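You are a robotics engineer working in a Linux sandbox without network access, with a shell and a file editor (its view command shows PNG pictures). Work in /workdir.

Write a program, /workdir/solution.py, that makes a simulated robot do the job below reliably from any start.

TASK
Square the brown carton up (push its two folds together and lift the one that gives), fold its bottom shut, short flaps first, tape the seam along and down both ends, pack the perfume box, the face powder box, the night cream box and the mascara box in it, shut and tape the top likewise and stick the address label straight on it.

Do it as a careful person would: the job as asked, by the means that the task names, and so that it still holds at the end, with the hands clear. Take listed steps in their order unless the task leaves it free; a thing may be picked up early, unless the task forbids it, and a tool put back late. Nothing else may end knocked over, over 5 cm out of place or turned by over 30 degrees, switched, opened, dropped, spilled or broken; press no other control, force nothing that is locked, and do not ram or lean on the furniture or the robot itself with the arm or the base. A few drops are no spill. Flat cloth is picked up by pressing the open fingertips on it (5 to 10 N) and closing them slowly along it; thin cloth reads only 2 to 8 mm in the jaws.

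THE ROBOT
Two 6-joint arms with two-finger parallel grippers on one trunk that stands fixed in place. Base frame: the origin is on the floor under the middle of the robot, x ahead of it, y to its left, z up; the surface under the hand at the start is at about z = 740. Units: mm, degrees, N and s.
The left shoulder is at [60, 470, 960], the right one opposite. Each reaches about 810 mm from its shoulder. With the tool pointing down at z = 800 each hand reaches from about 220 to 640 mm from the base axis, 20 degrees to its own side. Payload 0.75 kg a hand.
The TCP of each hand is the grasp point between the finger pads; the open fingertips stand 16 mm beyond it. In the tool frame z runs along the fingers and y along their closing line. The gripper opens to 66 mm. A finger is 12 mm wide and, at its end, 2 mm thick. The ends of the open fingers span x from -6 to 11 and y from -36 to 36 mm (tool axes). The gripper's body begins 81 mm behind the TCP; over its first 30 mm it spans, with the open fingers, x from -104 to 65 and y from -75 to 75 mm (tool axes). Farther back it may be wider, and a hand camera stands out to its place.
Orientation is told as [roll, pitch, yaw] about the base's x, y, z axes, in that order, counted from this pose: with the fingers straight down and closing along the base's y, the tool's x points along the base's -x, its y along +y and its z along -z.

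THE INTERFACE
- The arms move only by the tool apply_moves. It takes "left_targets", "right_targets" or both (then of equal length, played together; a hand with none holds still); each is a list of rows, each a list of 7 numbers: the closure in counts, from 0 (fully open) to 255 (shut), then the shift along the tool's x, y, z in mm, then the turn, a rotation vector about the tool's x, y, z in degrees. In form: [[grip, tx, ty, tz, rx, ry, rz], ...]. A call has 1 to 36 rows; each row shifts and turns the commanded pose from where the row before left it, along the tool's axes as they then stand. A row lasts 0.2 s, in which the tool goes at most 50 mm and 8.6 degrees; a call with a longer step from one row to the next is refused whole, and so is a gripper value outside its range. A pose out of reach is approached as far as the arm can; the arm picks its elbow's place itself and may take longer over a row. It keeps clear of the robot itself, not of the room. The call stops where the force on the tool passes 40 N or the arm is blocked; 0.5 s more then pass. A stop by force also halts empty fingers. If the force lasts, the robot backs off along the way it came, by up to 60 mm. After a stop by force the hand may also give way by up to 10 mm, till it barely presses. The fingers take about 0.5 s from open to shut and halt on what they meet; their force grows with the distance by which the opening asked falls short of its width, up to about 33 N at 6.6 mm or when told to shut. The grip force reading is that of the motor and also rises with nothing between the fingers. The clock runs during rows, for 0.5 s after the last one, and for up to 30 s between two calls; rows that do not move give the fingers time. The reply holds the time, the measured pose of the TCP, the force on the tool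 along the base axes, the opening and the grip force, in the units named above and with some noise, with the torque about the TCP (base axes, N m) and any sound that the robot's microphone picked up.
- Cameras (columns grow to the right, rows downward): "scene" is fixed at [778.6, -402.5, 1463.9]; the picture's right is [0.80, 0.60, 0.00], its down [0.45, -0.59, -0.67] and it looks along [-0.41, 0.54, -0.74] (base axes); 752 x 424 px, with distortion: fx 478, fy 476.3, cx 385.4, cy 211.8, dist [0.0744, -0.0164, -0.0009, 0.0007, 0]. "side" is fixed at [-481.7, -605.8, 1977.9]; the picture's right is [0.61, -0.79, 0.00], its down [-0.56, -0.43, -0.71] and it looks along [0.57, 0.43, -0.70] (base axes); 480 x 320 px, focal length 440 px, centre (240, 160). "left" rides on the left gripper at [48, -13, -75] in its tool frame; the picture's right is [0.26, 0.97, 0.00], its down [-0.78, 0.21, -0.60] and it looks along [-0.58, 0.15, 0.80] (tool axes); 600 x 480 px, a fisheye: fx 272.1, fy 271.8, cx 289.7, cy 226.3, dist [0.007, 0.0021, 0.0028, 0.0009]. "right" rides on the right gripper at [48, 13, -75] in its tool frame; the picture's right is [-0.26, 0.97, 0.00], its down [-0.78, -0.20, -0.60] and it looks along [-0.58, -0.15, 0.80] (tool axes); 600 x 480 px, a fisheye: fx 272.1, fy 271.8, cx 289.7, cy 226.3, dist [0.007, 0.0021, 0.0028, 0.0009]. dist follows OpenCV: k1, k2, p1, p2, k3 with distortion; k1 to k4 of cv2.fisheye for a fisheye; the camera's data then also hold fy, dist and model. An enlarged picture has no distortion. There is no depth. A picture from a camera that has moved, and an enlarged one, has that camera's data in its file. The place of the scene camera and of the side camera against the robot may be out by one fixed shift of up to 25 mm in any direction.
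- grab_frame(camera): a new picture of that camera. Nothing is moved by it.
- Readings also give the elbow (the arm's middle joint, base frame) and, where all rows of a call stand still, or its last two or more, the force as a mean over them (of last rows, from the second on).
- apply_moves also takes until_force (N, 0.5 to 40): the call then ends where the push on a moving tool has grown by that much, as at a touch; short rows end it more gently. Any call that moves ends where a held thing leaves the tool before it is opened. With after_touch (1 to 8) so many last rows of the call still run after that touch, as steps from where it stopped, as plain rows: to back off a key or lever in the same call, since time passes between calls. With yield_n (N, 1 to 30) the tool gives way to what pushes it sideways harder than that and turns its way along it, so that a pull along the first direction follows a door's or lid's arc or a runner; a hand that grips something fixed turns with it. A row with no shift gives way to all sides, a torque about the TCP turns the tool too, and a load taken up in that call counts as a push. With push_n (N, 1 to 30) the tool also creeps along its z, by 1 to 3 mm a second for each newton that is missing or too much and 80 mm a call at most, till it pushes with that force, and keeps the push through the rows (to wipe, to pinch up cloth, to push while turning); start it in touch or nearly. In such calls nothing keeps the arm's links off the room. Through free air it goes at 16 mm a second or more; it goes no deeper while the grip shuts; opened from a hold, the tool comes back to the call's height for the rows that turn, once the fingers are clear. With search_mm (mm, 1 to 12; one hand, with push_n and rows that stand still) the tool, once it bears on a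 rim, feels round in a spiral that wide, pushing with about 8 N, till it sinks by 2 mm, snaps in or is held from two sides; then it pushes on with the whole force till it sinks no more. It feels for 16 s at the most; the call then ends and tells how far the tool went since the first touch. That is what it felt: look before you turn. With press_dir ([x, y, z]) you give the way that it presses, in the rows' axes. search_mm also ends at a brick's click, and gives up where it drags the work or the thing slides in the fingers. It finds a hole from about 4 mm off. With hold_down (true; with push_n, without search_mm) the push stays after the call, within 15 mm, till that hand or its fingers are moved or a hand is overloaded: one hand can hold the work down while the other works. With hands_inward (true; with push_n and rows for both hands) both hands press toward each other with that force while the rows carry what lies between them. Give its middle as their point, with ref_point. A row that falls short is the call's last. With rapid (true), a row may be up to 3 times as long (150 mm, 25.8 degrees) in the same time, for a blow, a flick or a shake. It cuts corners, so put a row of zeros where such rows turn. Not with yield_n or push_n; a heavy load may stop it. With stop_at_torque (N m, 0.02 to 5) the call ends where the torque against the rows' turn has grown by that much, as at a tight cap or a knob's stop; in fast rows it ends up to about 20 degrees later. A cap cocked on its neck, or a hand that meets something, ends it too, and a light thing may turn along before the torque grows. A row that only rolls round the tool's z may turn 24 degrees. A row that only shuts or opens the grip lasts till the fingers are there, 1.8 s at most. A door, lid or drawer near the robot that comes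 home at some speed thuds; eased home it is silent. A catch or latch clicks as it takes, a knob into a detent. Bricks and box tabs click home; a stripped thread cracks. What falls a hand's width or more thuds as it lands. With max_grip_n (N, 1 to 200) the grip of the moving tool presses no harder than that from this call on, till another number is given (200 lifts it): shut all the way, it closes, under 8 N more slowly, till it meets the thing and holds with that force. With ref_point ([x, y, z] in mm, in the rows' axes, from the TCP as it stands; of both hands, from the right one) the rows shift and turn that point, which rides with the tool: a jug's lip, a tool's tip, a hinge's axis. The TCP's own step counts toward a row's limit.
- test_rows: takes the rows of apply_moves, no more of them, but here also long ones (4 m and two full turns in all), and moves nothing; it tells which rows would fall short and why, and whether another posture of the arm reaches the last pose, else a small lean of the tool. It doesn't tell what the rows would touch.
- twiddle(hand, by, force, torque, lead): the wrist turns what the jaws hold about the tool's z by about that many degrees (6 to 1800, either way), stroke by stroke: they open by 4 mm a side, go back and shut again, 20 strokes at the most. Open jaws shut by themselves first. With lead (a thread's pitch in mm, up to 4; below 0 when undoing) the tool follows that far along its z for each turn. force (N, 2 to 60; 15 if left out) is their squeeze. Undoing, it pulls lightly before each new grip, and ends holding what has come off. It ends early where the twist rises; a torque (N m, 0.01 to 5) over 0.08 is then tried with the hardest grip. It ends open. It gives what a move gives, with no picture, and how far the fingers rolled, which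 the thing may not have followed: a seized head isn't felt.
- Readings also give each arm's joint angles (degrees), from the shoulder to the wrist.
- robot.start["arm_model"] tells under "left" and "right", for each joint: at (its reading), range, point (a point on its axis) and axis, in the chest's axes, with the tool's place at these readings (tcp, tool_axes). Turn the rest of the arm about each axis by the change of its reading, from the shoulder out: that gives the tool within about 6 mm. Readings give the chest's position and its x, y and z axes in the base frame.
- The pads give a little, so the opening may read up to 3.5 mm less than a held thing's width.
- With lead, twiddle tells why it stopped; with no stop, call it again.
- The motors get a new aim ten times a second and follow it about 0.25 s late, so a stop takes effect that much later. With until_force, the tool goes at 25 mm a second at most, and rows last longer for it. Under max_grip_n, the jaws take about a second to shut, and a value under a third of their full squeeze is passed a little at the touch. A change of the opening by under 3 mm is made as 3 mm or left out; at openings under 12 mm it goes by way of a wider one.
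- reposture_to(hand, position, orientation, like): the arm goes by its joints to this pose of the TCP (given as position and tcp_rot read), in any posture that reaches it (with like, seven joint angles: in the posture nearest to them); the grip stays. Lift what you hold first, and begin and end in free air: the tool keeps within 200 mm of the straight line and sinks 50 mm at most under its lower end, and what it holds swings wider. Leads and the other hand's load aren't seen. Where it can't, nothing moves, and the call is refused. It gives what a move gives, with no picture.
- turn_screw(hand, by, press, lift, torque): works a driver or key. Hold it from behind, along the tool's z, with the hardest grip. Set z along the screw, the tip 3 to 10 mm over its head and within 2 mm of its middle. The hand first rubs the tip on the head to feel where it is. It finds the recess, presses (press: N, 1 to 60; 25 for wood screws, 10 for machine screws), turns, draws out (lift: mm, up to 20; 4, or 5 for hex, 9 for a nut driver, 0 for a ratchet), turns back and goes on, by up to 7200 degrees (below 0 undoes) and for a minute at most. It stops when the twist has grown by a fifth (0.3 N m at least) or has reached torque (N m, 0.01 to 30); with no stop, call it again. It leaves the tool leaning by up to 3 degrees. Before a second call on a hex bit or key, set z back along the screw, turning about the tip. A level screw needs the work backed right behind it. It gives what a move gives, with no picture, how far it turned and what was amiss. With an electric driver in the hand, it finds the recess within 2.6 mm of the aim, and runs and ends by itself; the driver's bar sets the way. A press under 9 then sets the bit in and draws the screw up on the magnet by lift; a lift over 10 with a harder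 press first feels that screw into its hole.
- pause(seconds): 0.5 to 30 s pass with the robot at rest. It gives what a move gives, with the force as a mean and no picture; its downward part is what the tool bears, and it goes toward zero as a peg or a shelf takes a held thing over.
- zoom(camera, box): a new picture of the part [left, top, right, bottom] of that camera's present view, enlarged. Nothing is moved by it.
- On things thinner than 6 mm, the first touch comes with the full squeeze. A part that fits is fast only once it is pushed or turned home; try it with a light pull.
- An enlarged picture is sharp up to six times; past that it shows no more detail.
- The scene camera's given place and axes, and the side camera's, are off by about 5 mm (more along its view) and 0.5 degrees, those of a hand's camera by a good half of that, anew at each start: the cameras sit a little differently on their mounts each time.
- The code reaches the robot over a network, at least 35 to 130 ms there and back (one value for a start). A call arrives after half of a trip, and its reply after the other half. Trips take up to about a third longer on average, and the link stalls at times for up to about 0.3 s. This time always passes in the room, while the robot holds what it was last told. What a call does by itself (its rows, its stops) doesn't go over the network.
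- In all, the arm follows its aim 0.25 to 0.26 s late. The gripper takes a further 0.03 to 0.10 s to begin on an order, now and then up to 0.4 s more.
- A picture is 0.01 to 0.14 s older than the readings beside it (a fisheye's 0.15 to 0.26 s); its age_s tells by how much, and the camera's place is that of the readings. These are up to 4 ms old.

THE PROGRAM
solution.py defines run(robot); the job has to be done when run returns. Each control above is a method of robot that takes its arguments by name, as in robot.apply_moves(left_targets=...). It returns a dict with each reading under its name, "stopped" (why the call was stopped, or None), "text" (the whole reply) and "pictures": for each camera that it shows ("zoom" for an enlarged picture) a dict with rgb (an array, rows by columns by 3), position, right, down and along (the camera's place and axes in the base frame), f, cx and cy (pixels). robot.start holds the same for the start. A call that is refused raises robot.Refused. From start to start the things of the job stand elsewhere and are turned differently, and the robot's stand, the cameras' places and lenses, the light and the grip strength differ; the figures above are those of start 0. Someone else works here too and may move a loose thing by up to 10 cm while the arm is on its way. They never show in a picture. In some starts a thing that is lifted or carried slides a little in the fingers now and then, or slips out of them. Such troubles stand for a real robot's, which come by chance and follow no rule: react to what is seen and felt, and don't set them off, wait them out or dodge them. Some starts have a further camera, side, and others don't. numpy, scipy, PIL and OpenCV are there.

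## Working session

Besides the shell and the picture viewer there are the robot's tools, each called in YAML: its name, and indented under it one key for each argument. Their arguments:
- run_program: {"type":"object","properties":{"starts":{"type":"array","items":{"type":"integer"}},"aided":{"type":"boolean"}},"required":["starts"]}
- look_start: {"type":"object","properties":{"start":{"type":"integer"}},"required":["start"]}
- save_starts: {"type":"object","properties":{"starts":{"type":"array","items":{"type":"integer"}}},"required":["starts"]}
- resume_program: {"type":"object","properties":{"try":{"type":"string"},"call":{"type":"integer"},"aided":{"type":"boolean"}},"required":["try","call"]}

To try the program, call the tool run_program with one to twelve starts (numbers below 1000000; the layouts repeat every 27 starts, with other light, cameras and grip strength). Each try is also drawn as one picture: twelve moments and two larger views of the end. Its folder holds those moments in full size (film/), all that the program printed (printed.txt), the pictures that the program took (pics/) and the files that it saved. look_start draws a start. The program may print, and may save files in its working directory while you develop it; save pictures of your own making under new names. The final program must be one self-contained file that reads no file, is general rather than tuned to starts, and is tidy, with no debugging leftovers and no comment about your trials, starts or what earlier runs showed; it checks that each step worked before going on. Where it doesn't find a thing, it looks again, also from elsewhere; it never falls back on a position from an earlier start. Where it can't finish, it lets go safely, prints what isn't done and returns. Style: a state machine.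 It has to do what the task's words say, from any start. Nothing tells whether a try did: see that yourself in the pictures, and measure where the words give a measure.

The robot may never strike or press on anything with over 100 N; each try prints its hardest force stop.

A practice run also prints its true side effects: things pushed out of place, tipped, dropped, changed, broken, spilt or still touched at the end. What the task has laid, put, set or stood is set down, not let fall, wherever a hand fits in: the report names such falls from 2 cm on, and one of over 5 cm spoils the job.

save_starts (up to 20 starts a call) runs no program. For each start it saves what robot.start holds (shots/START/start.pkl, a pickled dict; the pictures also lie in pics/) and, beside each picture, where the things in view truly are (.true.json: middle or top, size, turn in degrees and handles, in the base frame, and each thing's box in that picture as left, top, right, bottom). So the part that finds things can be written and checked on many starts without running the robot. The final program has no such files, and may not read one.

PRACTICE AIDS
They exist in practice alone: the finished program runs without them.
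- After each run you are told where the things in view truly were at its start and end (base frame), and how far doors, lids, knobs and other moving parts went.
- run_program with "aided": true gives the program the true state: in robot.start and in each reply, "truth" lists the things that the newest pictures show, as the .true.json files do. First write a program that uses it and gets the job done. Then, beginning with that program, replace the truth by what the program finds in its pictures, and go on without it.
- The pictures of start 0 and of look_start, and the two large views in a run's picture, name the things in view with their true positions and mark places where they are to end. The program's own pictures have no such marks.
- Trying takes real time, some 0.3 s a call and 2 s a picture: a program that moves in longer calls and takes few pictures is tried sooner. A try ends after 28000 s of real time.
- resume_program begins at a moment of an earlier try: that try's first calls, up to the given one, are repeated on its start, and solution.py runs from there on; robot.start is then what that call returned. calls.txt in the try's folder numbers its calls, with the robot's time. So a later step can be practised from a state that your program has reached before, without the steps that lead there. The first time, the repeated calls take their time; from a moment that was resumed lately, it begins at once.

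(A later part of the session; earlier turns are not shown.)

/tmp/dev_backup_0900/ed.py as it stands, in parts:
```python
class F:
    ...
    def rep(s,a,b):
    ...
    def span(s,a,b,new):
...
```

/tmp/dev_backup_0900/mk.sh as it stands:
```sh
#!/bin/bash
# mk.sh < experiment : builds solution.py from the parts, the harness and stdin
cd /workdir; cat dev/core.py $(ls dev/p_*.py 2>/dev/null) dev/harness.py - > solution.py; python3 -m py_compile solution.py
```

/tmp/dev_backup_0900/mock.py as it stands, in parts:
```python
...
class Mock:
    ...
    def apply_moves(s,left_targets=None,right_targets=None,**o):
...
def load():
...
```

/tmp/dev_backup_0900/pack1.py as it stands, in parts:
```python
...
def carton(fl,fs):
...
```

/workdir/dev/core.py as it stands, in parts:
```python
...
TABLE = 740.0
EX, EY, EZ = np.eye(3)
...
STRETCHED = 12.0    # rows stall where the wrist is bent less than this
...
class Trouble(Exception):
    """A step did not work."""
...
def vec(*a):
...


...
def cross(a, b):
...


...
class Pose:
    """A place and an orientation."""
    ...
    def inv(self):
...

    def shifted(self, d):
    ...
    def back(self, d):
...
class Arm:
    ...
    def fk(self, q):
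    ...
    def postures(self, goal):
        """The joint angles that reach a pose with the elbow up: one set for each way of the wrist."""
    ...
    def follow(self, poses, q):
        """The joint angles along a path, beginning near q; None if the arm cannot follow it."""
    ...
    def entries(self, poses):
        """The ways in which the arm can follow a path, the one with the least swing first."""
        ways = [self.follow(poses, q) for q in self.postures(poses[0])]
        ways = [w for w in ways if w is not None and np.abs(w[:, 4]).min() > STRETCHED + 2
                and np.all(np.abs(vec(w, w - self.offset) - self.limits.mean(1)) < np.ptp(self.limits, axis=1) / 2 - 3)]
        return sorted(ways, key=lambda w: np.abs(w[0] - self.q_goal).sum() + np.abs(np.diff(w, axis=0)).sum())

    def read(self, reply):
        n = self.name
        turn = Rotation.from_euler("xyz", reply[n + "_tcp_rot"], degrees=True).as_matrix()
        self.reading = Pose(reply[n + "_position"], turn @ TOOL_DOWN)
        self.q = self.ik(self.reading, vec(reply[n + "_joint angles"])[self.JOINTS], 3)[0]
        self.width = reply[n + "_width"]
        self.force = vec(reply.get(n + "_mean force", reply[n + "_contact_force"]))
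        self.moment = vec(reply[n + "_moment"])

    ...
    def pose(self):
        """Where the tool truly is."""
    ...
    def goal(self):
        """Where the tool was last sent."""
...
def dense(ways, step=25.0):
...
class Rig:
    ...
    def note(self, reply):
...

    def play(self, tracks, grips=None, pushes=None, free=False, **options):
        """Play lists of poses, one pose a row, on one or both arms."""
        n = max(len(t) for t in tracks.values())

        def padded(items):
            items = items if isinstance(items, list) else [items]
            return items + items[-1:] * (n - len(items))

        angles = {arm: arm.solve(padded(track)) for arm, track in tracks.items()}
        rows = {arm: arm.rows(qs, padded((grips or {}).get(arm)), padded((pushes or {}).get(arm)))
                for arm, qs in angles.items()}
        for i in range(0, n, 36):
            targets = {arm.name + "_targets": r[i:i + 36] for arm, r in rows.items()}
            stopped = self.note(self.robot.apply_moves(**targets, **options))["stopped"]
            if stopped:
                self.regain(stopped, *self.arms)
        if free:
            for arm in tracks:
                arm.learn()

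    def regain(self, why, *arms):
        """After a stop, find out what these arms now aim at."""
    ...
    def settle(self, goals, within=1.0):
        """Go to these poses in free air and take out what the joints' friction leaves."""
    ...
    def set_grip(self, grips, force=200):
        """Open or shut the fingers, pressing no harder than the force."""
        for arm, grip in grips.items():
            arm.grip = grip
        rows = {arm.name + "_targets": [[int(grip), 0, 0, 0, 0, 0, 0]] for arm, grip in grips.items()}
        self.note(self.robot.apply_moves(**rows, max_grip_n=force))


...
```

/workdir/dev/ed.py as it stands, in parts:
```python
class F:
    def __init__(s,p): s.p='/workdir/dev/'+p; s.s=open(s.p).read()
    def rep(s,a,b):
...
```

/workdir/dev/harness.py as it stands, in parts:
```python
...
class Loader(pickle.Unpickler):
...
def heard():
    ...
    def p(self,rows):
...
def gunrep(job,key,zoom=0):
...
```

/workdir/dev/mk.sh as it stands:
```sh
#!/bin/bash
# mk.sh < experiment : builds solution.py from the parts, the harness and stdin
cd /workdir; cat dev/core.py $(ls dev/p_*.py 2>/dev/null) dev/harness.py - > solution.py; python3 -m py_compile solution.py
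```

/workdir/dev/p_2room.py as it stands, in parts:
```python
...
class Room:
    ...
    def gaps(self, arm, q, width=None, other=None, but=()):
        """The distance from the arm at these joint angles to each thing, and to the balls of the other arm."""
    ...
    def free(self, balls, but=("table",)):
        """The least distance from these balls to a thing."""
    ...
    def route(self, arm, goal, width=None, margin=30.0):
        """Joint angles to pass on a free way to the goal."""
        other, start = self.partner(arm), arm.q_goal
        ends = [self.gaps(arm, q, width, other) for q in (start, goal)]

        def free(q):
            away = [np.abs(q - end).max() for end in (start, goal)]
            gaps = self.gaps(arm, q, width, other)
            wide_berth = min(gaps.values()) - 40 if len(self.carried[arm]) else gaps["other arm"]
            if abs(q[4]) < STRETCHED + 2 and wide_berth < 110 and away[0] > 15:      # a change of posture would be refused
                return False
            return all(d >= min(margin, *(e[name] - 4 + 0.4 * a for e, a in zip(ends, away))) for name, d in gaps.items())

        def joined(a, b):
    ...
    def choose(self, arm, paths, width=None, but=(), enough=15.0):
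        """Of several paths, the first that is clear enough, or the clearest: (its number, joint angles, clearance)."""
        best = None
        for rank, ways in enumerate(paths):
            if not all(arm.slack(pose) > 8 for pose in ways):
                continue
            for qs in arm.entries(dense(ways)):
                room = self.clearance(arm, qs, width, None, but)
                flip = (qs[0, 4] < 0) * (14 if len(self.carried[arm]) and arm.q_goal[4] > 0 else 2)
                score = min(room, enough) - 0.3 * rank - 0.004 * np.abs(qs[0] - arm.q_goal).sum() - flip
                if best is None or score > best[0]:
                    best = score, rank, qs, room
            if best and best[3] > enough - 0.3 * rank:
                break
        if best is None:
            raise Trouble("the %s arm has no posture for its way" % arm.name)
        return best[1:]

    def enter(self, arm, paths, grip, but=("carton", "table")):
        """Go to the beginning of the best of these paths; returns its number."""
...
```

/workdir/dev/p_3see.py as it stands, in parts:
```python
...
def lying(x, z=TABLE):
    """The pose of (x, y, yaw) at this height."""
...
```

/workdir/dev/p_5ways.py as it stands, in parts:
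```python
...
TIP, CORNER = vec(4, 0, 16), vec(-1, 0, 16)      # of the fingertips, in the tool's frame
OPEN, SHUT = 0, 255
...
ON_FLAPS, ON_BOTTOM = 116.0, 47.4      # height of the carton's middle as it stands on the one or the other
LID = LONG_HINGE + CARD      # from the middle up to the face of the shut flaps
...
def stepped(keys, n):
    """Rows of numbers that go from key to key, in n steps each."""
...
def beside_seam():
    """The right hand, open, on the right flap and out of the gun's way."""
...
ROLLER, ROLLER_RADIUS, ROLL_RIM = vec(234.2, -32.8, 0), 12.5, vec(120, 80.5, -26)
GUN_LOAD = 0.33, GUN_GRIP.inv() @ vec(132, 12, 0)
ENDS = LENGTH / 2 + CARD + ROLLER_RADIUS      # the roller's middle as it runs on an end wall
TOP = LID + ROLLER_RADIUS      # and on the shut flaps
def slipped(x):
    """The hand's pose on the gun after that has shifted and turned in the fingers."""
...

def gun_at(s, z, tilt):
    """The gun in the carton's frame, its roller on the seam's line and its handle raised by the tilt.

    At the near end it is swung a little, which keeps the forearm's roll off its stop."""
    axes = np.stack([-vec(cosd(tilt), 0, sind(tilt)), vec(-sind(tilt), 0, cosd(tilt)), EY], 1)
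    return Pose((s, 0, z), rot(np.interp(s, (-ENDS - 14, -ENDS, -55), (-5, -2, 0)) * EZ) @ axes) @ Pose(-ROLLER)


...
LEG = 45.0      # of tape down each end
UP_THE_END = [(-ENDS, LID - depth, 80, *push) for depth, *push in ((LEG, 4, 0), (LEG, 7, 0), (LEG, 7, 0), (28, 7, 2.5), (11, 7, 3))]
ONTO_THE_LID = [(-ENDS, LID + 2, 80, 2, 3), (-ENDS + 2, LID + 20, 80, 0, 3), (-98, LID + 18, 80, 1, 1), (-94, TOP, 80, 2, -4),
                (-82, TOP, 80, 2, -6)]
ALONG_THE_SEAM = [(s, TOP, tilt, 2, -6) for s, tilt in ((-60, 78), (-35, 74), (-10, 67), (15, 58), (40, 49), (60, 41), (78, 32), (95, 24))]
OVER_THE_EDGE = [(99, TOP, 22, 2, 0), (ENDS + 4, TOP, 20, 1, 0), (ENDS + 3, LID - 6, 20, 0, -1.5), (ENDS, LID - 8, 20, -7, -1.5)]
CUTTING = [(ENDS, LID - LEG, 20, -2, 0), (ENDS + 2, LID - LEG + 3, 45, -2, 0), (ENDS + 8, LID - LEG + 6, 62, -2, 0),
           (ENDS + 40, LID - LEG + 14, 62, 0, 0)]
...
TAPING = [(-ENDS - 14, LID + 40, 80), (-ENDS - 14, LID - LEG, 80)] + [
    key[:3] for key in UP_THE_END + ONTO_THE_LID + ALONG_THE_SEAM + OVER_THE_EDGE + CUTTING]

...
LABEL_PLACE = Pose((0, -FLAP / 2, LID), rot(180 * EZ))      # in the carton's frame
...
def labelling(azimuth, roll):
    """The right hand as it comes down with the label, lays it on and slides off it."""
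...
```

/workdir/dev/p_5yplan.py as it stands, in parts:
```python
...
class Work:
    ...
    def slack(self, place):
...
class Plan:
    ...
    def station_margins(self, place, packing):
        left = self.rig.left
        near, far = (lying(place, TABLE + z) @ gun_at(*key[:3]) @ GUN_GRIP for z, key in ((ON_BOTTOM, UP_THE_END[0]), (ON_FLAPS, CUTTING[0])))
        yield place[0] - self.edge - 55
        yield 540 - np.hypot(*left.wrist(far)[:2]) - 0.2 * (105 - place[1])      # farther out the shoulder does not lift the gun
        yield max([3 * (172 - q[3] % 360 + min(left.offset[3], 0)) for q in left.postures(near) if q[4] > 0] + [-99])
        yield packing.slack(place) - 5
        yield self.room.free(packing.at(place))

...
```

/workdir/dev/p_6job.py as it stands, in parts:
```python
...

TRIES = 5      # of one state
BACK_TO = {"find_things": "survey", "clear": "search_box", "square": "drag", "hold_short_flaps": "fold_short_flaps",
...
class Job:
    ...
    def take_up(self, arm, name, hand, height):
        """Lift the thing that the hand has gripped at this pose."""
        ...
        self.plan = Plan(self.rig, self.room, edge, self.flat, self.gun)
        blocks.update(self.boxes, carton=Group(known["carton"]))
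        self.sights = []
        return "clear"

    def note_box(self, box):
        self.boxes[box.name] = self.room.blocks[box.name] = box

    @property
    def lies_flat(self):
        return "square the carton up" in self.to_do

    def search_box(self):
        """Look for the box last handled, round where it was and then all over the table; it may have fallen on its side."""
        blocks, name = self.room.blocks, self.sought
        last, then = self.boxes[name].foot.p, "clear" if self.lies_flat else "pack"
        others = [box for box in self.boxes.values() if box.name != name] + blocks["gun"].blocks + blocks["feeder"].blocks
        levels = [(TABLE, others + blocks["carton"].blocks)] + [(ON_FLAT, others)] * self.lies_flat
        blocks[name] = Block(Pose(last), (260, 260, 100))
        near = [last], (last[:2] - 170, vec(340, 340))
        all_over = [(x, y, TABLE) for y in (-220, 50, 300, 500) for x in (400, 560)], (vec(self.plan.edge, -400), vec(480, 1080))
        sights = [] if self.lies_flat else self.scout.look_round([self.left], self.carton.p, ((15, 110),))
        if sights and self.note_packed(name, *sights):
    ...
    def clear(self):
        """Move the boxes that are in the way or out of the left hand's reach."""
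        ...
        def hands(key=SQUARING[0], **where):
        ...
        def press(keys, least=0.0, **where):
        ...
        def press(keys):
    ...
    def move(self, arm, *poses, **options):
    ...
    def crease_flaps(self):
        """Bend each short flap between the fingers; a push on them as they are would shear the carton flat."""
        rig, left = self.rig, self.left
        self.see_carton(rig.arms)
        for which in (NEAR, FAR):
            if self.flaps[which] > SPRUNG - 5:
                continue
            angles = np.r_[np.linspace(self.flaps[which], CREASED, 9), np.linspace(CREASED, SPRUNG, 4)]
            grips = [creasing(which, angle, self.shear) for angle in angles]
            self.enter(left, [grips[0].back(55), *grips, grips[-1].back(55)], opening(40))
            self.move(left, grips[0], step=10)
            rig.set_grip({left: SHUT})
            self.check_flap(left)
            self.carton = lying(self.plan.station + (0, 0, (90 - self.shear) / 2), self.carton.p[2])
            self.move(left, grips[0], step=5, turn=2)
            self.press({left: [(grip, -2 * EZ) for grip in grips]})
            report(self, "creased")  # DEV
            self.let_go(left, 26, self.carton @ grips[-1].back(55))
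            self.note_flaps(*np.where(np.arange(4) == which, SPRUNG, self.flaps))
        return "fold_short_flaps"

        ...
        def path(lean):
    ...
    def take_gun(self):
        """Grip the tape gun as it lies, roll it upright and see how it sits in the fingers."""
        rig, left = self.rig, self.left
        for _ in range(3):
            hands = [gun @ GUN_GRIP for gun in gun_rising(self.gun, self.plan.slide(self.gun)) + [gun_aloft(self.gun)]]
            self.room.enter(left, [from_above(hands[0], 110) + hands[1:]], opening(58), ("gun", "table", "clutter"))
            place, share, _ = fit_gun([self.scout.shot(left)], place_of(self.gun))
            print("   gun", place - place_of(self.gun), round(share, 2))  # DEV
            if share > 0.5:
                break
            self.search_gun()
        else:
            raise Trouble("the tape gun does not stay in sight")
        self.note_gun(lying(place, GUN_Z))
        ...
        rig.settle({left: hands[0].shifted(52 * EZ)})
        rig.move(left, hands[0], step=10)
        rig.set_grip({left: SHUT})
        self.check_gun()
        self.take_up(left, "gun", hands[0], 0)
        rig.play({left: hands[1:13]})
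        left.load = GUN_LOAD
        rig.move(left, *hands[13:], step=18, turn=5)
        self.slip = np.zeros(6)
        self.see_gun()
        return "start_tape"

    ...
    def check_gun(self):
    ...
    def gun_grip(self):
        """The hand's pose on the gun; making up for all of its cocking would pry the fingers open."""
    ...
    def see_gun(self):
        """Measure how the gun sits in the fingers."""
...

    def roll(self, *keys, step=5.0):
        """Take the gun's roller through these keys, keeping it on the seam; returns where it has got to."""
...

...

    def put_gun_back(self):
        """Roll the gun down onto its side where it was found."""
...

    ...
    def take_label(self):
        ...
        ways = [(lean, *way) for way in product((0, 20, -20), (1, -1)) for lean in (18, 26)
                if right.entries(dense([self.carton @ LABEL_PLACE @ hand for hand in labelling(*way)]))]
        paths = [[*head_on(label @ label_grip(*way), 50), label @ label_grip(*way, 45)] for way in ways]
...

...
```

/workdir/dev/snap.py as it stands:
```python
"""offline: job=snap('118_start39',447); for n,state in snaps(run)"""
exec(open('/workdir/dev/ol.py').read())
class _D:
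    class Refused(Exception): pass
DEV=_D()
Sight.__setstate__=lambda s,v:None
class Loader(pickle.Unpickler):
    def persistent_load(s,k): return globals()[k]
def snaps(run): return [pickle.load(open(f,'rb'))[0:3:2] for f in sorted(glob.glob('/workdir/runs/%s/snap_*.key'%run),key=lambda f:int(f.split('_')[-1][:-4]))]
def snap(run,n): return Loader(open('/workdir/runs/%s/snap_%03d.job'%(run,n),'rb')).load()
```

```bash
cd /workdir/dev; cat > /tmp/e.py <<'EOF'
import sys; sys.path.insert(0,'/workdir/dev')
from ed import F
f=F('core.py')
f.rep('''        ways = [self.follow(poses, q) for q in self.postures(poses[0])]
''','''        ways = [self.follow(poses, q) for q in self.postures(poses[0]) if not self.laden or q[4] * self.q_goal[4] > 0]
''')
f.rep('''    def read(self, reply):
''','''    @property
    def laden(self):
        """Whether the load is so heavy that the wrist has to keep its way of bending, and the hand its tilt."""
        return self.load[0] > 0

    def read(self, reply):
''')
f.rep('''            stopped = self.note(self.robot.apply_moves(**targets, **options))["stopped"]
            if stopped:
                self.regain(stopped, *self.arms)
''','''            self.send(**targets, **options)
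''')
f.rep('''    def play(self, tracks,''','''    def send(self, **arguments):
        stopped = self.note(self.robot.apply_moves(**arguments))["stopped"]
        if stopped:
            self.regain(stopped, *self.arms)

    def play(self, tracks,''')
f.rep('''        self.note(self.robot.apply_moves(**rows, max_grip_n=force))''','''        self.send(**rows, max_grip_n=force)''')
f=F('p_2room.py')
f.rep('''        ends = [self.gaps(arm, q, width, other) for q in (start, goal)]
''','''        ends = [self.gaps(arm, q, width, other) for q in (start, goal)]
        steepest = max(abs(arm.fk(q).R[2, 2]) for q in (start, goal)) + 0.3
''')
f.rep('''        def free(q):
''','''        def free(q):
            if arm.laden and (abs(q[4]) < STRETCHED + 1 or abs(arm.fk(q).R[2, 2]) > steepest):
                return False
''')
f=F('p_5ways.py')
f.rep('def gun_at(s, z, tilt):','def gun_at(s, z, tilt, swing=2.0):')
f.rep('(-5, -2, 0))','(-swing - 3, -swing, 0))')
f.rep('(ENDS + 3, LID - 6, 20, 0, -1.5), (ENDS, LID - 8, 20, -7, -1.5)]','(ENDS + 3, LID - 9, 20, 0, -1.5), (ENDS, LID - 10, 20, -7, -1.5)]')
f=F('p_6job.py')
f.rep('''            self.carton = lying(self.plan.station + (0, 0, (90 - self.shear) / 2), self.carton.p[2])
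''','''            self.carton = lying(self.plan.station, self.carton.p[2]) @ Pose(6 * EX)      # folding will draw it back
''')
f.rep('''        rig.move(left, hands[0], step=10)
        rig.set_grip({left: SHUT})
        self.check_gun()
        self.take_up(left, "gun", hands[0], 0)
        rig.play({left: hands[1:13]})
        left.load = GUN_LOAD
        rig.move(left, *hands[13:], step=18, turn=5)
''','''        rig.move(left, hands[0], step=10)
        for force in (12, 200):
            rig.set_grip({left: SHUT}, force)
        self.check_gun()
        self.take_up(left, "gun", hands[0], 0)
        rig.play({left: hands[1:SW]})
        MID(self)  # DEV
        left.load = GUN_LOAD
        rig.move(left, *hands[SW:], step=18, turn=5)
''')
f.span('    def roll(self,','    def put_gun_back','''    def roll(self, *keys, step=5.0, axes=EY):
        """Take the gun's roller through these keys, steering it along these axes; returns where it has got to."""
        left = self.left
        for *place, along, up in keys:
            self.move(left, gun_at(*place, self.swing).shifted(self.steering) @ self.gun_grip, step=step, turn=3,
                      push=(self.carton.R @ (along, 0, up), self.gun_grip.inv() @ ROLLER))
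            self.see_gun()
            reached, meant = (self.carton.inv() @ hand @ slipped(self.slip).inv() @ ROLLER for hand in (left.pose, left.goal))
            self.steering += 0.6 * axes * (np.clip(meant - reached, -13, 13) - self.steering)
            gunrep(self, vec(*place, along, up).round())  # DEV
        return reached

    def start_tape(self):
        """Lay the tape up the near end and onto the lid; it rips off the roll as it is laid, and snaps where a strip ends."""
        rig, left, right = self.rig, self.left, self.right
        paths = {swing: [self.carton @ gun_at(*key, swing) @ self.gun_grip for key in TAPING] for swing in SWINGS}
        self.swing = next((swing for swing, path in paths.items() if left.entries(dense(path))), max(paths))
        self.room.enter(left, [paths[self.swing]], None, ("carton", "table", "clutter"))
        rig.move(right, right.goal, push=(-14 * EZ, TIP))
        self.see_gun()
        self.steering = np.zeros(3)
        self.move(left, gun_at(*TAPING[1], self.swing) @ self.gun_grip, step=12)
        rig.settle({left: left.goal}, 1.5)
        self.roll(*AGAINST_THE_END)
        rig.heard.clear()
        self.roll(*UP_THE_END)
        caught = rig.heard["rip"]
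        self.roll(*ONTO_THE_LID)
        if not caught or rig.heard["snap"] and self.troubles["start_tape"] < 2:
            raise Trouble("the tape has not caught")
        return "run_tape"

    def run_tape(self):
        """With the right hand beside the seam, lay the tape along it and down the far end, and cut it."""
        rig, left, right = self.rig, self.left, self.right
        self.holding[right] = None
        rig.move(right, right.goal.shifted(15 * EZ), step=5)
        self.move(right, beside_seam().shifted(15 * EZ), beside_seam().shifted(10 * EZ), step=15)
        self.press({right: [(beside_seam().shifted(up * EZ), -newtons * EZ) for up, newtons in stepped([(10, 0), (0, 0), (0, 18)], 3)]})
        higher = np.clip(self.roll(*ALONG_THE_SEAM[:-1], step=7, axes=EX + EY)[2] - TOP, -8, 5)      # than the lid was thought to be
        self.roll(ALONG_THE_SEAM[-1], step=7)
        self.steering[[0, 2]] = 0, higher
        self.roll(*OVER_THE_EDGE, step=4)
        for depth in range(18, 70, 7):
            if self.roll((ENDS, LID - depth, *OVER_THE_EDGE[-1][2:]), step=3)[2] < LID + higher - LEG + 5:
                break
        self.roll(*CUTTING)
        self.move(left, gun_at(ENDS + 40, LID + 60, 60) @ self.gun_grip, step=15)
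        print("   heard", rig.heard)  # DEV
        rig.move(right, right.goal.shifted(20 * EZ), right.goal.shifted(20 * EZ).back(60), step=12)
        return "put_gun_back"

''')
f.rep('TRIES = 5 ','SW, MID, SWINGS = 13, lambda job: 0, (2, 5, 8)  # DEV\nTRIES = 5 ')
f=F('p_5ways.py')
f.rep('''UP_THE_END = [(-ENDS, LID - depth, 80, *push) for depth, *push in ((LEG, 4, 0), (LEG, 7, 0), (LEG, 7, 0), (28, 7, 2.5), (11, 7, 3))]
''','''AGAINST_THE_END = [(-ENDS, LID - LEG, 80, newtons, 0) for newtons in (4, 7, 7)]
UP_THE_END = [(-ENDS, LID - 28, 80, 7, 2.5), (-ENDS, LID - 11, 80, 7, 3)]
''')
f.rep('key[:3] for key in UP_THE_END +','key[:3] for key in AGAINST_THE_END + UP_THE_END +')
f=F('p_5yplan.py')
f.rep('UP_THE_END[0]','AGAINST_THE_END[0]')
EOF
python3 /tmp/e.py; cat ed.py; grep -n "def roll\|def put_gun_back\|def start_tape" p_6job.py; cat stubs.py | head -50; cat mj.sh
```

```text
class F:
    def __init__(s,p): s.p='/workdir/dev/'+p; s.s=open(s.p).read()
    def rep(s,a,b):
        assert a in s.s,a
        s.s=s.s.replace(a,b); open(s.p,'w').write(s.s)
    def span(s,a,b,new):
        i=s.s.index(a); j=s.s.index(b,i+1) if b else len(s.s); s.s=s.s[:i]+new+s.s[j:]; open(s.p,'w').write(s.s)
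677:    def roll(self, *keys, step=5.0, axes=EY):
689:    def start_tape(self):
729:    def put_gun_back(self):
_sag=Arm.sag; Arm.sag=lambda s,q,push=None:_sag(s,q)
labelrep=lambda *a:None
fit_label=lambda s,g,*a:(vec(g),1,0)
Job.has_gun=lambda s:True
_note=Rig.note
def _n(s,r): s.heard.update(['rip','snap']); return _note(s,r)
Rig.note=_n
import itertools; _e=itertools.cycle((-13,0,0)); flap_edges=lambda *a:vec(-30,30)+next(_e)
tape_shown=lambda *a:np.ones(20,bool)
def _n(s,r): s.heard.update(['rip']); return _note(s,r)
Rig.note=_n
_ch=Room.choose
def ch(s,arm,paths,width=None,but=(),enough=15.):
    r=_ch(s,arm,paths,width,but,enough)
    if r[2]<8: print('    tight',min((round(v),k) for q in r[1] for k,v in s.gaps(arm,q,width,None,but).items()))
    return r
Room.choose=ch

def _sb(s):
    s.note_box(s.pushed); print('turn_box:',s.pushed.name,s.pushed.place); return 'clear'
Job.search_box=_sb
def _np(s,name,sight):
    s.piles[PACKING[name][0]]+=s.boxes[name].size[2]; del s.boxes[name], s.room.blocks[name]; s.tick('pack the '+name); return True
Job.note_packed=_np
#!/bin/bash
# mj.sh run... : mock the current solution.py (checks that need physics are disabled); full output in /tmp/mock/RUN.txt
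cd /workdir; mkdir -p /tmp/mock; cp solution.py /tmp/keep.py; sed -i 's/^\( *\)raise Trouble("\(the carton did not give\|a finger has\).*/\1pass/; s/if not 5 < closer < 24:/if False:/' solution.py
printf '%s\n' "$@" | OMP_NUM_THREADS=1 xargs -P2 -I{} sh -c "timeout ${T:-500} python3 -u dev/mockjob.py {} > /tmp/mock/{}.txt 2>&1"; cp /tmp/keep.py solution.py
for r in "$@"; do echo "-- $r"; awk '/^== /{s=$2} /^== end/{print} /tight/{printf "%s%s;", s,$0} /^[a-z_]+: |Error|^  File/{print}' /tmp/mock/$r.txt | tr -s ' ' | cut -c1-420 | head -12; done
```

```bash
cd /workdir; grep -h -m1 "== take_gun" runs/118_start{31,39,56,57}/printed.txt; cat > dev/exp1.txt <<'EOF'
END='tip_over'
def MID(j):
    j.slip=np.zeros(6); j.see_gun(); print('  mid',SW,j.slip[[2,4,5]].round(),(j.left.pose.p-j.left.goal.p).round(),end=' ')
def before(j):
    global SW,SWINGS
    import builtins
    for SW in (13,16,19,13,16,19):
        j.take_gun(); print('aloft',j.slip[[2,4,5]].round(),j.left.width); j.put_gun_back()
    SW=16; SWINGS=(8,)
def after(j):
    global END
    if j.troubles.total()>1: END=j.state
EOF
dev/mk.sh < dev/exp1.txt; dev/mj.sh 118_start39; tail -5 /tmp/mock/118_start39.txt | cut -c1-200
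```

```text
== take_gun (call 444, 833 s)
== take_gun (call 432, 831 s)
== take_gun (call 484, 942 s)
== take_gun (call 449, 880 s)
-- 118_start39
== end at tip_over (call 456, 714 s) 6 to do
   enter left 0 [-14.   1. 118.  83. 102.  99.] [ 13.  23. 126.   0.  31.  13.] 15
== check_tape (call 435, 668 s)
   carton [400.4 107.6  23.5  90.   90.   90.   90.   90. ] 1 [0. 0. 0. 0. 0. 0. 0. 0.]
== end at tip_over (call 456, 714 s) 6 to do
--------------------------------------------------------------------------------------------------------------------------------------------------------------------------------------------------------
```

resume_program:
  try: "118_start39"
  call: 432
  aided: true

```text
start 39: the program ran to its end; ended at 1300 s after 296 calls; force stops 0; side effects: none; picture: runs/119_start39/film.png
truly, at the start (base frame, mm): brown carton middle [395.0, 105.0, 742.0], turned -90.0 degrees; perfume box middle [305.0, 270.0, 757.0], turned -90.0 degrees; brown carton inside top [355.0, 105.0, 813.0], turned -90.0 degrees; face powder box middle [562.0, -62.0, 752.0], turned -126.0 degrees; night cream box middle [405.0, 298.0, 758.0], turned -77.0 degrees; mascara box middle [415.0, -295.0, 751.0], turned -61.0 degrees; address label middle [513.0, -240.0, 815.0], turned -90.0 degrees; brown carton left wall middle [395.0, 135.0, 748.0], turned to 2.0 degrees (shut 90.0, open 0.0); brown carton left bottom flap middle [318.0, 135.0, 748.0], turned to 0.0 degrees (shut 90.0, open 0.0); brown carton back bottom flap middle [314.0, -35.0, 751.0], turned to 0.0 degrees (shut 90.0, open 0.0); brown carton right bottom flap middle [318.0, -65.0, 744.0], turned to -0.0 degrees (shut 90.0, open 0.0); brown carton left top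 flap middle [472.0, 135.0, 748.0], turned to 0.0 degrees (shut 90.0, open 0.0); brown carton front bottom flap middle [314.0, 105.0, 742.0], turned to 0.0 degrees (shut 90.0, open 0.0); brown carton back wall middle [395.0, -35.0, 751.0], turned to 178.0 degrees (shut 90.0, open 0.0); brown carton front top flap middle [476.0, 105.0, 742.0], turned to 0.0 degrees (shut 90.0, open 0.0); brown carton back top flap middle [476.0, -35.0, 751.0], turned to 0.0 degrees (shut 90.0, open 0.0)
truly, at the end (base frame, mm): brown carton middle [353.0, 164.0, 856.0], turned -151.0 degrees; perfume box middle [297.0, 314.0, 757.0], turned -84.0 degrees; brown carton inside top [387.0, 101.0, 896.0], turned -151.0 degrees; face powder box middle [435.0, 553.0, 752.0], turned 13.0 degrees; night cream box middle [347.0, 539.0, 758.0], turned -76.0 degrees; mascara box middle [538.0, 551.0, 751.0], turned 99.0 degrees; address label middle [513.0, -240.0, 815.0], turned -90.0 degrees; pink sponge pack middle [405.0, -410.0, 785.0], turned -90.0 degrees; purple sponge pack middle [305.0, -410.0, 785.0], turned -90.0 degrees; red tape gun middle [427.0, 413.0, 769.0], turned 2.0 degrees; orange sponge pack middle [505.0, -410.0, 785.0], turned -90.0 degrees; hook rack sign middle [345.0, -625.0, 766.0], turned -90.0 degrees; brown carton front bottom flap middle [370.0, 133.0, 902.0], turned to 90.2 degrees (shut 90.0, open 0.0); brown carton left bottom flap middle [445.0, 133.0, 898.0], turned to 89.9 degrees (shut 90.0, open 0.0); notched bar middle [280.0, -625.0, 749.0], turned -90.0 degrees; hook rack base middle [465.0, -625.0, 751.0], turned -90.0 degrees
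truly, parts that move: brown carton left wall turns from 90 (shut) to 0 (open) degrees: 2 at the start, 2 to 135 on the way, 89.8 at the end; brown carton left bottom flap turns from 90 (shut) to 0 (open) degrees: 0 at the start, 0 to 93.2 on the way, 89.9 at the end; brown carton back bottom flap turns from 90 (shut) to 0 (open) degrees: 0 at the start, -1.6 to 90.3 on the way, 90.2 at the end; brown carton right bottom flap turns from 90 (shut) to 0 (open) degrees: -0 at the start, -0.7 to 98.3 on the way, 89.9 at the end; brown carton left top flap turns from 90 (shut) to 0 (open) degrees: 0 at the start, 0 to 0 on the way, -0 at the end; brown carton front bottom flap turns from 90 (shut) to 0 (open) degrees: 0 at the start, -1.5 to 90.4 on the way, 90.2 at the end; brown carton back wall turns from 90 (shut) to 0 (open) degrees: 178 at the start, 45 to 178 on the way, 90.2 at the end; brown carton front top flap turns from 90 (shut) to 0 (open) degrees: 0 at the start, -1.5 to 1.6 on the way, 0.5 at the end
95, 1229 s)
   enter left 1 [-14.   1. 117.  82. 102. 102.] [ 13.  22. 127.  -0.  29.  16.] 15
== check_tape (call 705, 1248 s)
   carton [387.9 103.4  29.1  90.1  88.8  90.   88.7  90. ] 0.88 [0.2 0.2 0.2 0.2 1.5 3.  1.5 3. ]
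  true-seen [-1.4 -1.9  1.8] [-1.4  1.  -0.5] fb=90 lb=90
   tape 14 14 16 16 70 70 69 70 69 70 70 70 72 72 73 81 32 31 30 31
== end at tip_over (call 728, 1300 s) 6 to do
------------------------------------------------------------------------------------------------------------------------------------------------------------------------------------------------------------------------------------------------------------------------------------------------------------------------------------------------------------------------------------------------------------------------------------------------------------------------------------------------------------------------------------------------------------------------------------------------------------------------------------------------------------------------------------------------------------------------------------------------------------------------------------------------------------------------------------------------------------------------------------------------------------------------------------------------------------------------------------------------------------------------------------------------------------------------------------------------------------------------------------------------------------------------------------------------------------------------------------------------------------------------------------------------------------------------------------------------------------------------------------------------------------------------------------------------------------------------------------------------------------------------------------------------------------------------------------------------------------------------------------------------------------------------------------------------------------------------------------------------------------------------------------------------------------------------------------------------------------------------------------------------------------------------------------------------------------------------------------------------------------------------------------------------------------------------------------------------------------------------------------------------------------------------------------
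```

```bash
cd /workdir; grep -v "^----\|   enter\|   gun" runs/119_start39/printed.txt | tr -s ' ' | cut -c1-130; grep -A1 "== start_tape" runs/119_start39/printed.txt
```

```text
restored (np.float64(0.47427669020312524), '/workdir/runs/118_start39/snap_432.key', 432, 831.1)
 mid 13 [ 1. -5. 0.] [-0. 3. -1.] aloft [ 2. -5. 0.] 19.7
 mid 16 [ 1. -5. 1.] [ 2. 4. -2.] aloft [ 1. -5. 0.] 20.0
 mid 19 [ 2. -4. 1.] [-1. 3. -2.] aloft [ 3. -5. 0.] 19.4
 mid 13 [ 1. -5. 0.] [ 0. 5. -2.] aloft [ 2. -5. 0.] 19.7
 mid 16 [ 2. -5. 1.] [-0. 4. -2.] aloft [ 2. -5. 0.] 19.7
 mid 19 [ 2. -4. 1.] [-1. 3. -2.] aloft [ 2. -4. 1.] 19.7
== take_gun (call 571, 1071 s)
 mid 16 [ 1. -4. 0.] [-3. 2. -2.] == start_tape (call 589, 1098 s)
 G (-116 5 80 4 0) seen (-116 -1 3 80) true (-117 7 1 80) F 3.7 0.9 w 19.7 slip (0 3 -5 1) 88
 G (-116 5 80 7 0) seen (-122 -9 1 76) true (-119 -4 -5 78) F 4.7 2.2 w 20.6 slip (-1 5 -10 6) 79
 G (-116 5 80 7 0) seen (-118 -5 -1 78) true (-117 2 -7 79) F 4.5 2.3 w 21.8 slip (-1 4 -11 8) 89
 G (-116 22 80 7 2) seen (-119 2 19 77) true (-117 7 14 78) F 4.3 3.1 w 22.0 slip (-1 4 -11 9) 86 rip
 G (-116 39 80 7 3) seen (-119 3 36 77) true (-116 8 31 78) F 4.1 4.1 w 22.0 slip (-1 4 -11 10) 82 rip
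 G (-116 52 80 2 3) seen (-125 -5 51 76) true (-119 1 43 79) F 1.2 3.8 w 20.6 slip (-1 5 -13 7) 79
 G (-114 70 80 0 3) seen (-119 -4 68 79) true (-108 2 60 82) F -0.2 3.9 w 19.7 slip (-1 6 -15 5) 80
 G (-98 68 80 1 1) seen (-96 0 68 80) true (-88 2 60 83) F 0.2 0.9 w 19.7 slip (-1 5 -15 5) 82 rip
 G (-94 62 80 2 -4) seen (-88 -1 68 81) true (-80 3 61 84) F 0.7 -6.2 w 19.7 slip (-1 5 -14 4) 82 rip
 G (-82 62 80 2 -6) seen (-75 2 68 82) true (-69 2 61 84) F 1.2 -8.1 w 19.7 slip (-1 3 -13 3) 82
== run_tape (call 635, 1156 s)
 G (-60 62 78 2 -6) seen (-49 9 67 81) true (-43 8 60 83) F 0.4 -7.6 w 19.7 slip (-1 4 -11 3) 87 rip
 G (-35 62 74 2 -6) seen (-39 11 67 74) true (-32 9 60 76) F 1.5 -7.5 w 19.7 slip (-1 4 -9 3) 85 rip
 G (-10 62 67 2 -6) seen (-13 10 66 67) true (-10 7 61 68) F 1.8 -7.4 w 19.7 slip (-1 4 -6 3) 86 rip
 G (15 62 58 2 -6) seen (12 10 65 57) true (12 7 60 58) F 2.1 -6.8 w 20.0 slip (-1 4 -4 3) 89 rip
 G (40 62 49 2 -6) seen (40 7 63 48) true (39 5 59 49) F 1.2 -5.9 w 20.6 slip (-1 3 -3 4) 89 rip, rip
 G (60 62 41 2 -6) seen (56 5 64 39) true (54 1 60 40) F 1.5 -5.4 w 20.6 slip (-1 3 -2 6) 91 rip
 G (78 62 32 2 -6) seen (75 2 63 31) true (70 -2 61 31) F 1.0 -5.1 w 20.9 slip (-1 3 -2 6) 91 rip
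 G (95 62 24 2 -6) seen (92 2 62 23) true (88 -2 61 23) F 1.0 -4.9 w 20.9 slip (0 3 -2 6) 91 rip
 G (99 62 22 2 0) seen (110 4 62 23) true (108 -1 55 25) F -0.8 -0.6 w 19.4 slip (0 4 -2 3) 91
 G (120 62 20 1 0) seen (126 -1 56 22) true (123 -5 52 23) F -0.1 0.6 w 19.4 slip (0 4 -2 1) 88
 G (120 41 20 0 -2) seen (119 1 35 21) true (118 -4 29 23) F -0.1 -0.5 w 19.4 slip (0 4 -2 1) 92
 G (116 40 20 -7 -2) seen (117 0 17 25) true (116 -3 10 27) F -4.5 -0.1 w 21.2 slip (0 4 -1 -4) 90 rip
 G (116 32 20 -7 -2) seen (117 -5 14 25) true (117 -9 4 27) F -5.5 -0.0 w 22.3 slip (1 4 -3 -7) 68 rip
 G (116 25 20 -7 -2) seen (121 -1 3 27) true (115 -8 2 27) F -5.1 -0.8 w 22.6 slip (2 3 -2 -10) 76
 G (116 5 20 -2 0) seen (120 -2 -9 25) true (115 -7 -11 25) F -0.1 -0.4 w 22.6 slip (2 4 -2 -10) 77
 G (118 8 45 -2 0) seen (122 0 -9 48) true (120 -5 -11 48) F 2.0 1.2 w 22.6 slip (3 3 -2 -10) 85
 G (124 11 62 -2 0) seen (130 -2 -4 65) true (127 -5 -7 65) F 0.4 3.4 w 22.6 slip (3 3 -3 -10) 82
 G (156 19 62 0 0) seen (179 2 11 69) true (171 -4 10 67) F 0.2 0.6 w 22.6 slip (4 2 -2 -11) 85
 heard Counter({'heard': 15, 'rip': 15, 'snap': 1})
== put_gun_back (call 695, 1229 s)
== check_tape (call 705, 1248 s)
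 carton [387.9 103.4 29.1 90.1 88.8 90. 88.7 90. ] 0.88 [0.2 0.2 0.2 0.2 1.5 3. 1.5 3. ]
 true-seen [-1.4 -1.9 1.8] [-1.4 1. -0.5] fb=90 lb=90
 tape 14 14 16 16 70 70 69 70 69 70 70 70 72 72 73 81 32 31 30 31
== end at tip_over (call 728, 1300 s) 6 to do
  mid 16 [ 1. -4.  0.] [-3.  2. -2.] == start_tape (call 589, 1098 s)
   enter left 0 [ 58.  -7. 120. 141.  23.  44.] [ 13.  24.  94. 108.  53.  84.] 68
```

```bash
cd /workdir/dev; cat > /tmp/e.py <<'EOF'
import sys; sys.path.insert(0,'/workdir/dev')
from ed import F
f=F('p_6job.py')
f.rep('SW, MID, SWINGS = 13, lambda job: 0, (2, 5, 8)  # DEV\n','')
f.rep('for swing in SWINGS}','for swing in (2, 5, 8)}')
f.rep('''hands[1:SW]})
        MID(self)  # DEV
''','''hands[1:16]})
''')
f.rep('hands[SW:]','hands[16:]')
f.rep('''            self.move(left, gun_at(*place, self.swing).shifted(self.steering) @ self.gun_grip, step=step, turn=3,
                      push=(self.carton.R @ (along, 0, up), self.gun_grip.inv() @ ROLLER))
''','''            gun = gun_at(*place, self.swing).shifted(self.steering)
            self.move(left, gun @ self.gun_grip, step=step, turn=3,
                      push=(self.carton.R @ (along * cross(gun.R[:, 2], EZ) + up * EZ), self.gun_grip.inv() @ ROLLER))
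''')
f.rep('''                break
        self.roll(*CUTTING)''','''                break
        self.steering[2] += max(LEG - 6 - depth, 0)
        self.roll(*CUTTING)''')
EOF
python3 /tmp/e.py; cd ..; (echo "END='done'"; cat dev/std.txt) | dev/mk.sh; dev/mj.sh 118_start59 118_start27
```

```text
-- 118_start59
lay_label: the right arm has no posture for its way
lay_label: the right arm has no posture for its way
lay_label: the right arm has no posture for its way
lay_label: the right arm has no posture for its way
lay_label: the right arm has no posture for its way
== end at done (call 933, 1440 s) 1 to do
-- 118_start27
== end at done (call 1009, 1597 s) 0 to do
```

```bash
cd /workdir; grep -A12 "== take_label" /tmp/mock/118_start59.txt | head -30 | cut -c1-160; grep "   carton" /tmp/mock/118_start59.txt | tail -8 | cut -c1-50; cat > /tmp/a.py <<'EOF'
exec(open('/workdir/dev/snap.py').read())
j=snap('118_start59',479); R=j.right
for st in ((385,135,28),(396,141,28),(405,150,28),(395,105,24)):
  c=lying(st,TABLE+ON_BOTTOM)
  print(st,[(w,round(min(R.slack(c@LABEL_PLACE@h) for h in labelling(*w))),len(R.entries(dense([c@LABEL_PLACE@h for h in labelling(*w)])))) for w in product((0,20,-20,35),(1,-1))])
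EOF
python3 /tmp/a.py
```

```text
== take_label (call 896, 1395 s)
   label [0. 0. 0.] 1
   enter right 9 [  41.   18.  153. -140.   56.   83.] [  35.   14.  145. -142.   47.   76.] 19
== lay_label (call 914, 1424 s)
lay_label: the right arm has no posture for its way
== back_off (call 915, 1424 s)
== take_label (call 916, 1424 s)
== lay_label (call 917, 1425 s)
lay_label: the right arm has no posture for its way
== back_off (call 918, 1426 s)
== take_label (call 919, 1426 s)
== lay_label (call 920, 1426 s)
lay_label: the right arm has no posture for its way
== back_off (call 921, 1427 s)
== take_label (call 922, 1428 s)
== lay_label (call 923, 1428 s)
lay_label: the right arm has no posture for its way
== back_off (call 924, 1428 s)
== take_label (call 925, 1429 s)
== lay_label (call 926, 1430 s)
lay_label: the right arm has no posture for its way
== back_off (call 927, 1430 s)
== give_up (call 928, 1430 s)
== finish (call 931, 1434 s)
== end at done (call 933, 1440 s) 1 to do
----------------------------------------------------------------------------------------------------------------------------------------------------------------
   carton [380.3 152.8  25.5  90.   90.   90.   90
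   carton [400. 135.  12.  90.   0.   0.   0.   0.
   carton [375. 150.  28.  90. -37.   0. -37.   0.
   carton [375. 150.  28.  90. -37.   0. -37.   0.
   carton [380.3 152.8  28.   90.  -37.   14.  -37
   carton [380.3 152.8  28.   90.  -37.   90.  -37
   carton [380.3 152.8  28.   90.   90.   90.   90
   carton [380.3 152.8  28.   90.   90.   90.   90
(385, 135, 28) [((0, 1), 74, 2), ((0, -1), 79, 2), ((20, 1), 106, 2), ((20, -1), 108, 2), ((-20, 1), 22, 1), ((-20, -1), 29, 2), ((35, 1), 112, 0), ((35, -1), 112, 0)]
(396, 141, 28) [((0, 1), 66, 2), ((0, -1), 71, 2), ((20, 1), 97, 2), ((20, -1), 99, 2), ((-20, 1), 13, 1), ((-20, -1), 20, 1), ((35, 1), 102, 0), ((35, -1), 102, 0)]
(405, 150, 28) [((0, 1), 55, 1), ((0, -1), 60, 2), ((20, 1), 86, 2), ((20, -1), 88, 0), ((-20, 1), 3, 1), ((-20, -1), 10, 1), ((35, 1), 91, 0), ((35, -1), 90, 0)]
(395, 105, 24) [((0, 1), 90, 2), ((0, -1), 95, 2), ((20, 1), 124, 2), ((20, -1), 126, 2), ((-20, 1), 36, 2), ((-20, -1), 43, 2), ((35, 1), 132, 0), ((35, -1), 132, 0)]
```

```bash
cd /workdir/dev; grep -n "entries(" *.py | grep -v "^core_old\|^c2\|^lib0\|^study\|^cal" | cut -c1-170; cat > /tmp/e.py <<'EOF'
import sys; sys.path.insert(0,'/workdir/dev')
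from ed import F
f=F('core.py')
f.rep('''    @property
    def laden(self):''','''    def courses(self, ways):
        """The same for straight legs through these poses, if they leave some reach to spare."""
        return self.entries(dense(ways)) if all(self.slack(pose) > 8 for pose in ways) else []

    @property
    def laden(self):''')
f=F('p_2room.py')
f.rep('''            if not all(arm.slack(pose) > 8 for pose in ways):
                continue
            for qs in arm.entries(dense(ways)):''','''            for qs in arm.courses(ways):''')
f=F('p_6job.py')
f.rep('left.entries(dense(path))','left.courses(path)')
f.rep('right.entries(dense([self.carton @ LABEL_PLACE @ hand for hand in labelling(*way)]))','right.courses([self.carton @ LABEL_PLACE @ hand for hand in labelling(*way)])')
f.rep('Pose(6 * EX)      # folding will draw it back','Pose(6 * EX * (not self.turned))      # folding draws the empty one back')
EOF
python3 /tmp/e.py; cd ..; (echo "END='done'"; cat dev/std.txt) | dev/mk.sh; dev/mj.sh 118_start59 118_start79
```

```text
core.py:203:    def entries(self, poses):
dbg.py:85:    path=[ways[0]]+sample(ways[0],ways[1:],20,5); e=a.entries(path)
geo.py:16:    e=a.entries(dense(ways)); return 'slack %d '%min(a.slack(w) for w in ways)+' | '.join('%s..%s room %d'%(q.min(0).round().astype(int),q.max(0).round().astype
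p_2room.py:178:            for qs in arm.entries(dense(ways)):
p_5yplan.py:104:        yield 15 if self.rig.right.entries(dense([hand.shifted((-45, 0, 50)), hand.shifted(-45 * EX), hand, hand.shifted(130 * EZ)])) else -30
p_6job.py:692:        self.swing = next((swing for swing, path in paths.items() if left.entries(dense(path))), max(paths))
p_6job.py:767:        along = next((x for x in (-57, -48, -39) if self.left.entries([frames[0] @ tongs(self.left, 35, x)])), -30)
p_6job.py:879:                if right.entries(dense([self.carton @ LABEL_PLACE @ hand for hand in labelling(*way)]))]
-- 118_start59
== end at done (call 949, 1487 s) 0 to do
-- 118_start79
turn_box: face powder box [537. -12.3 114.8]
== end at done (call 964, 1539 s) 0 to do
```

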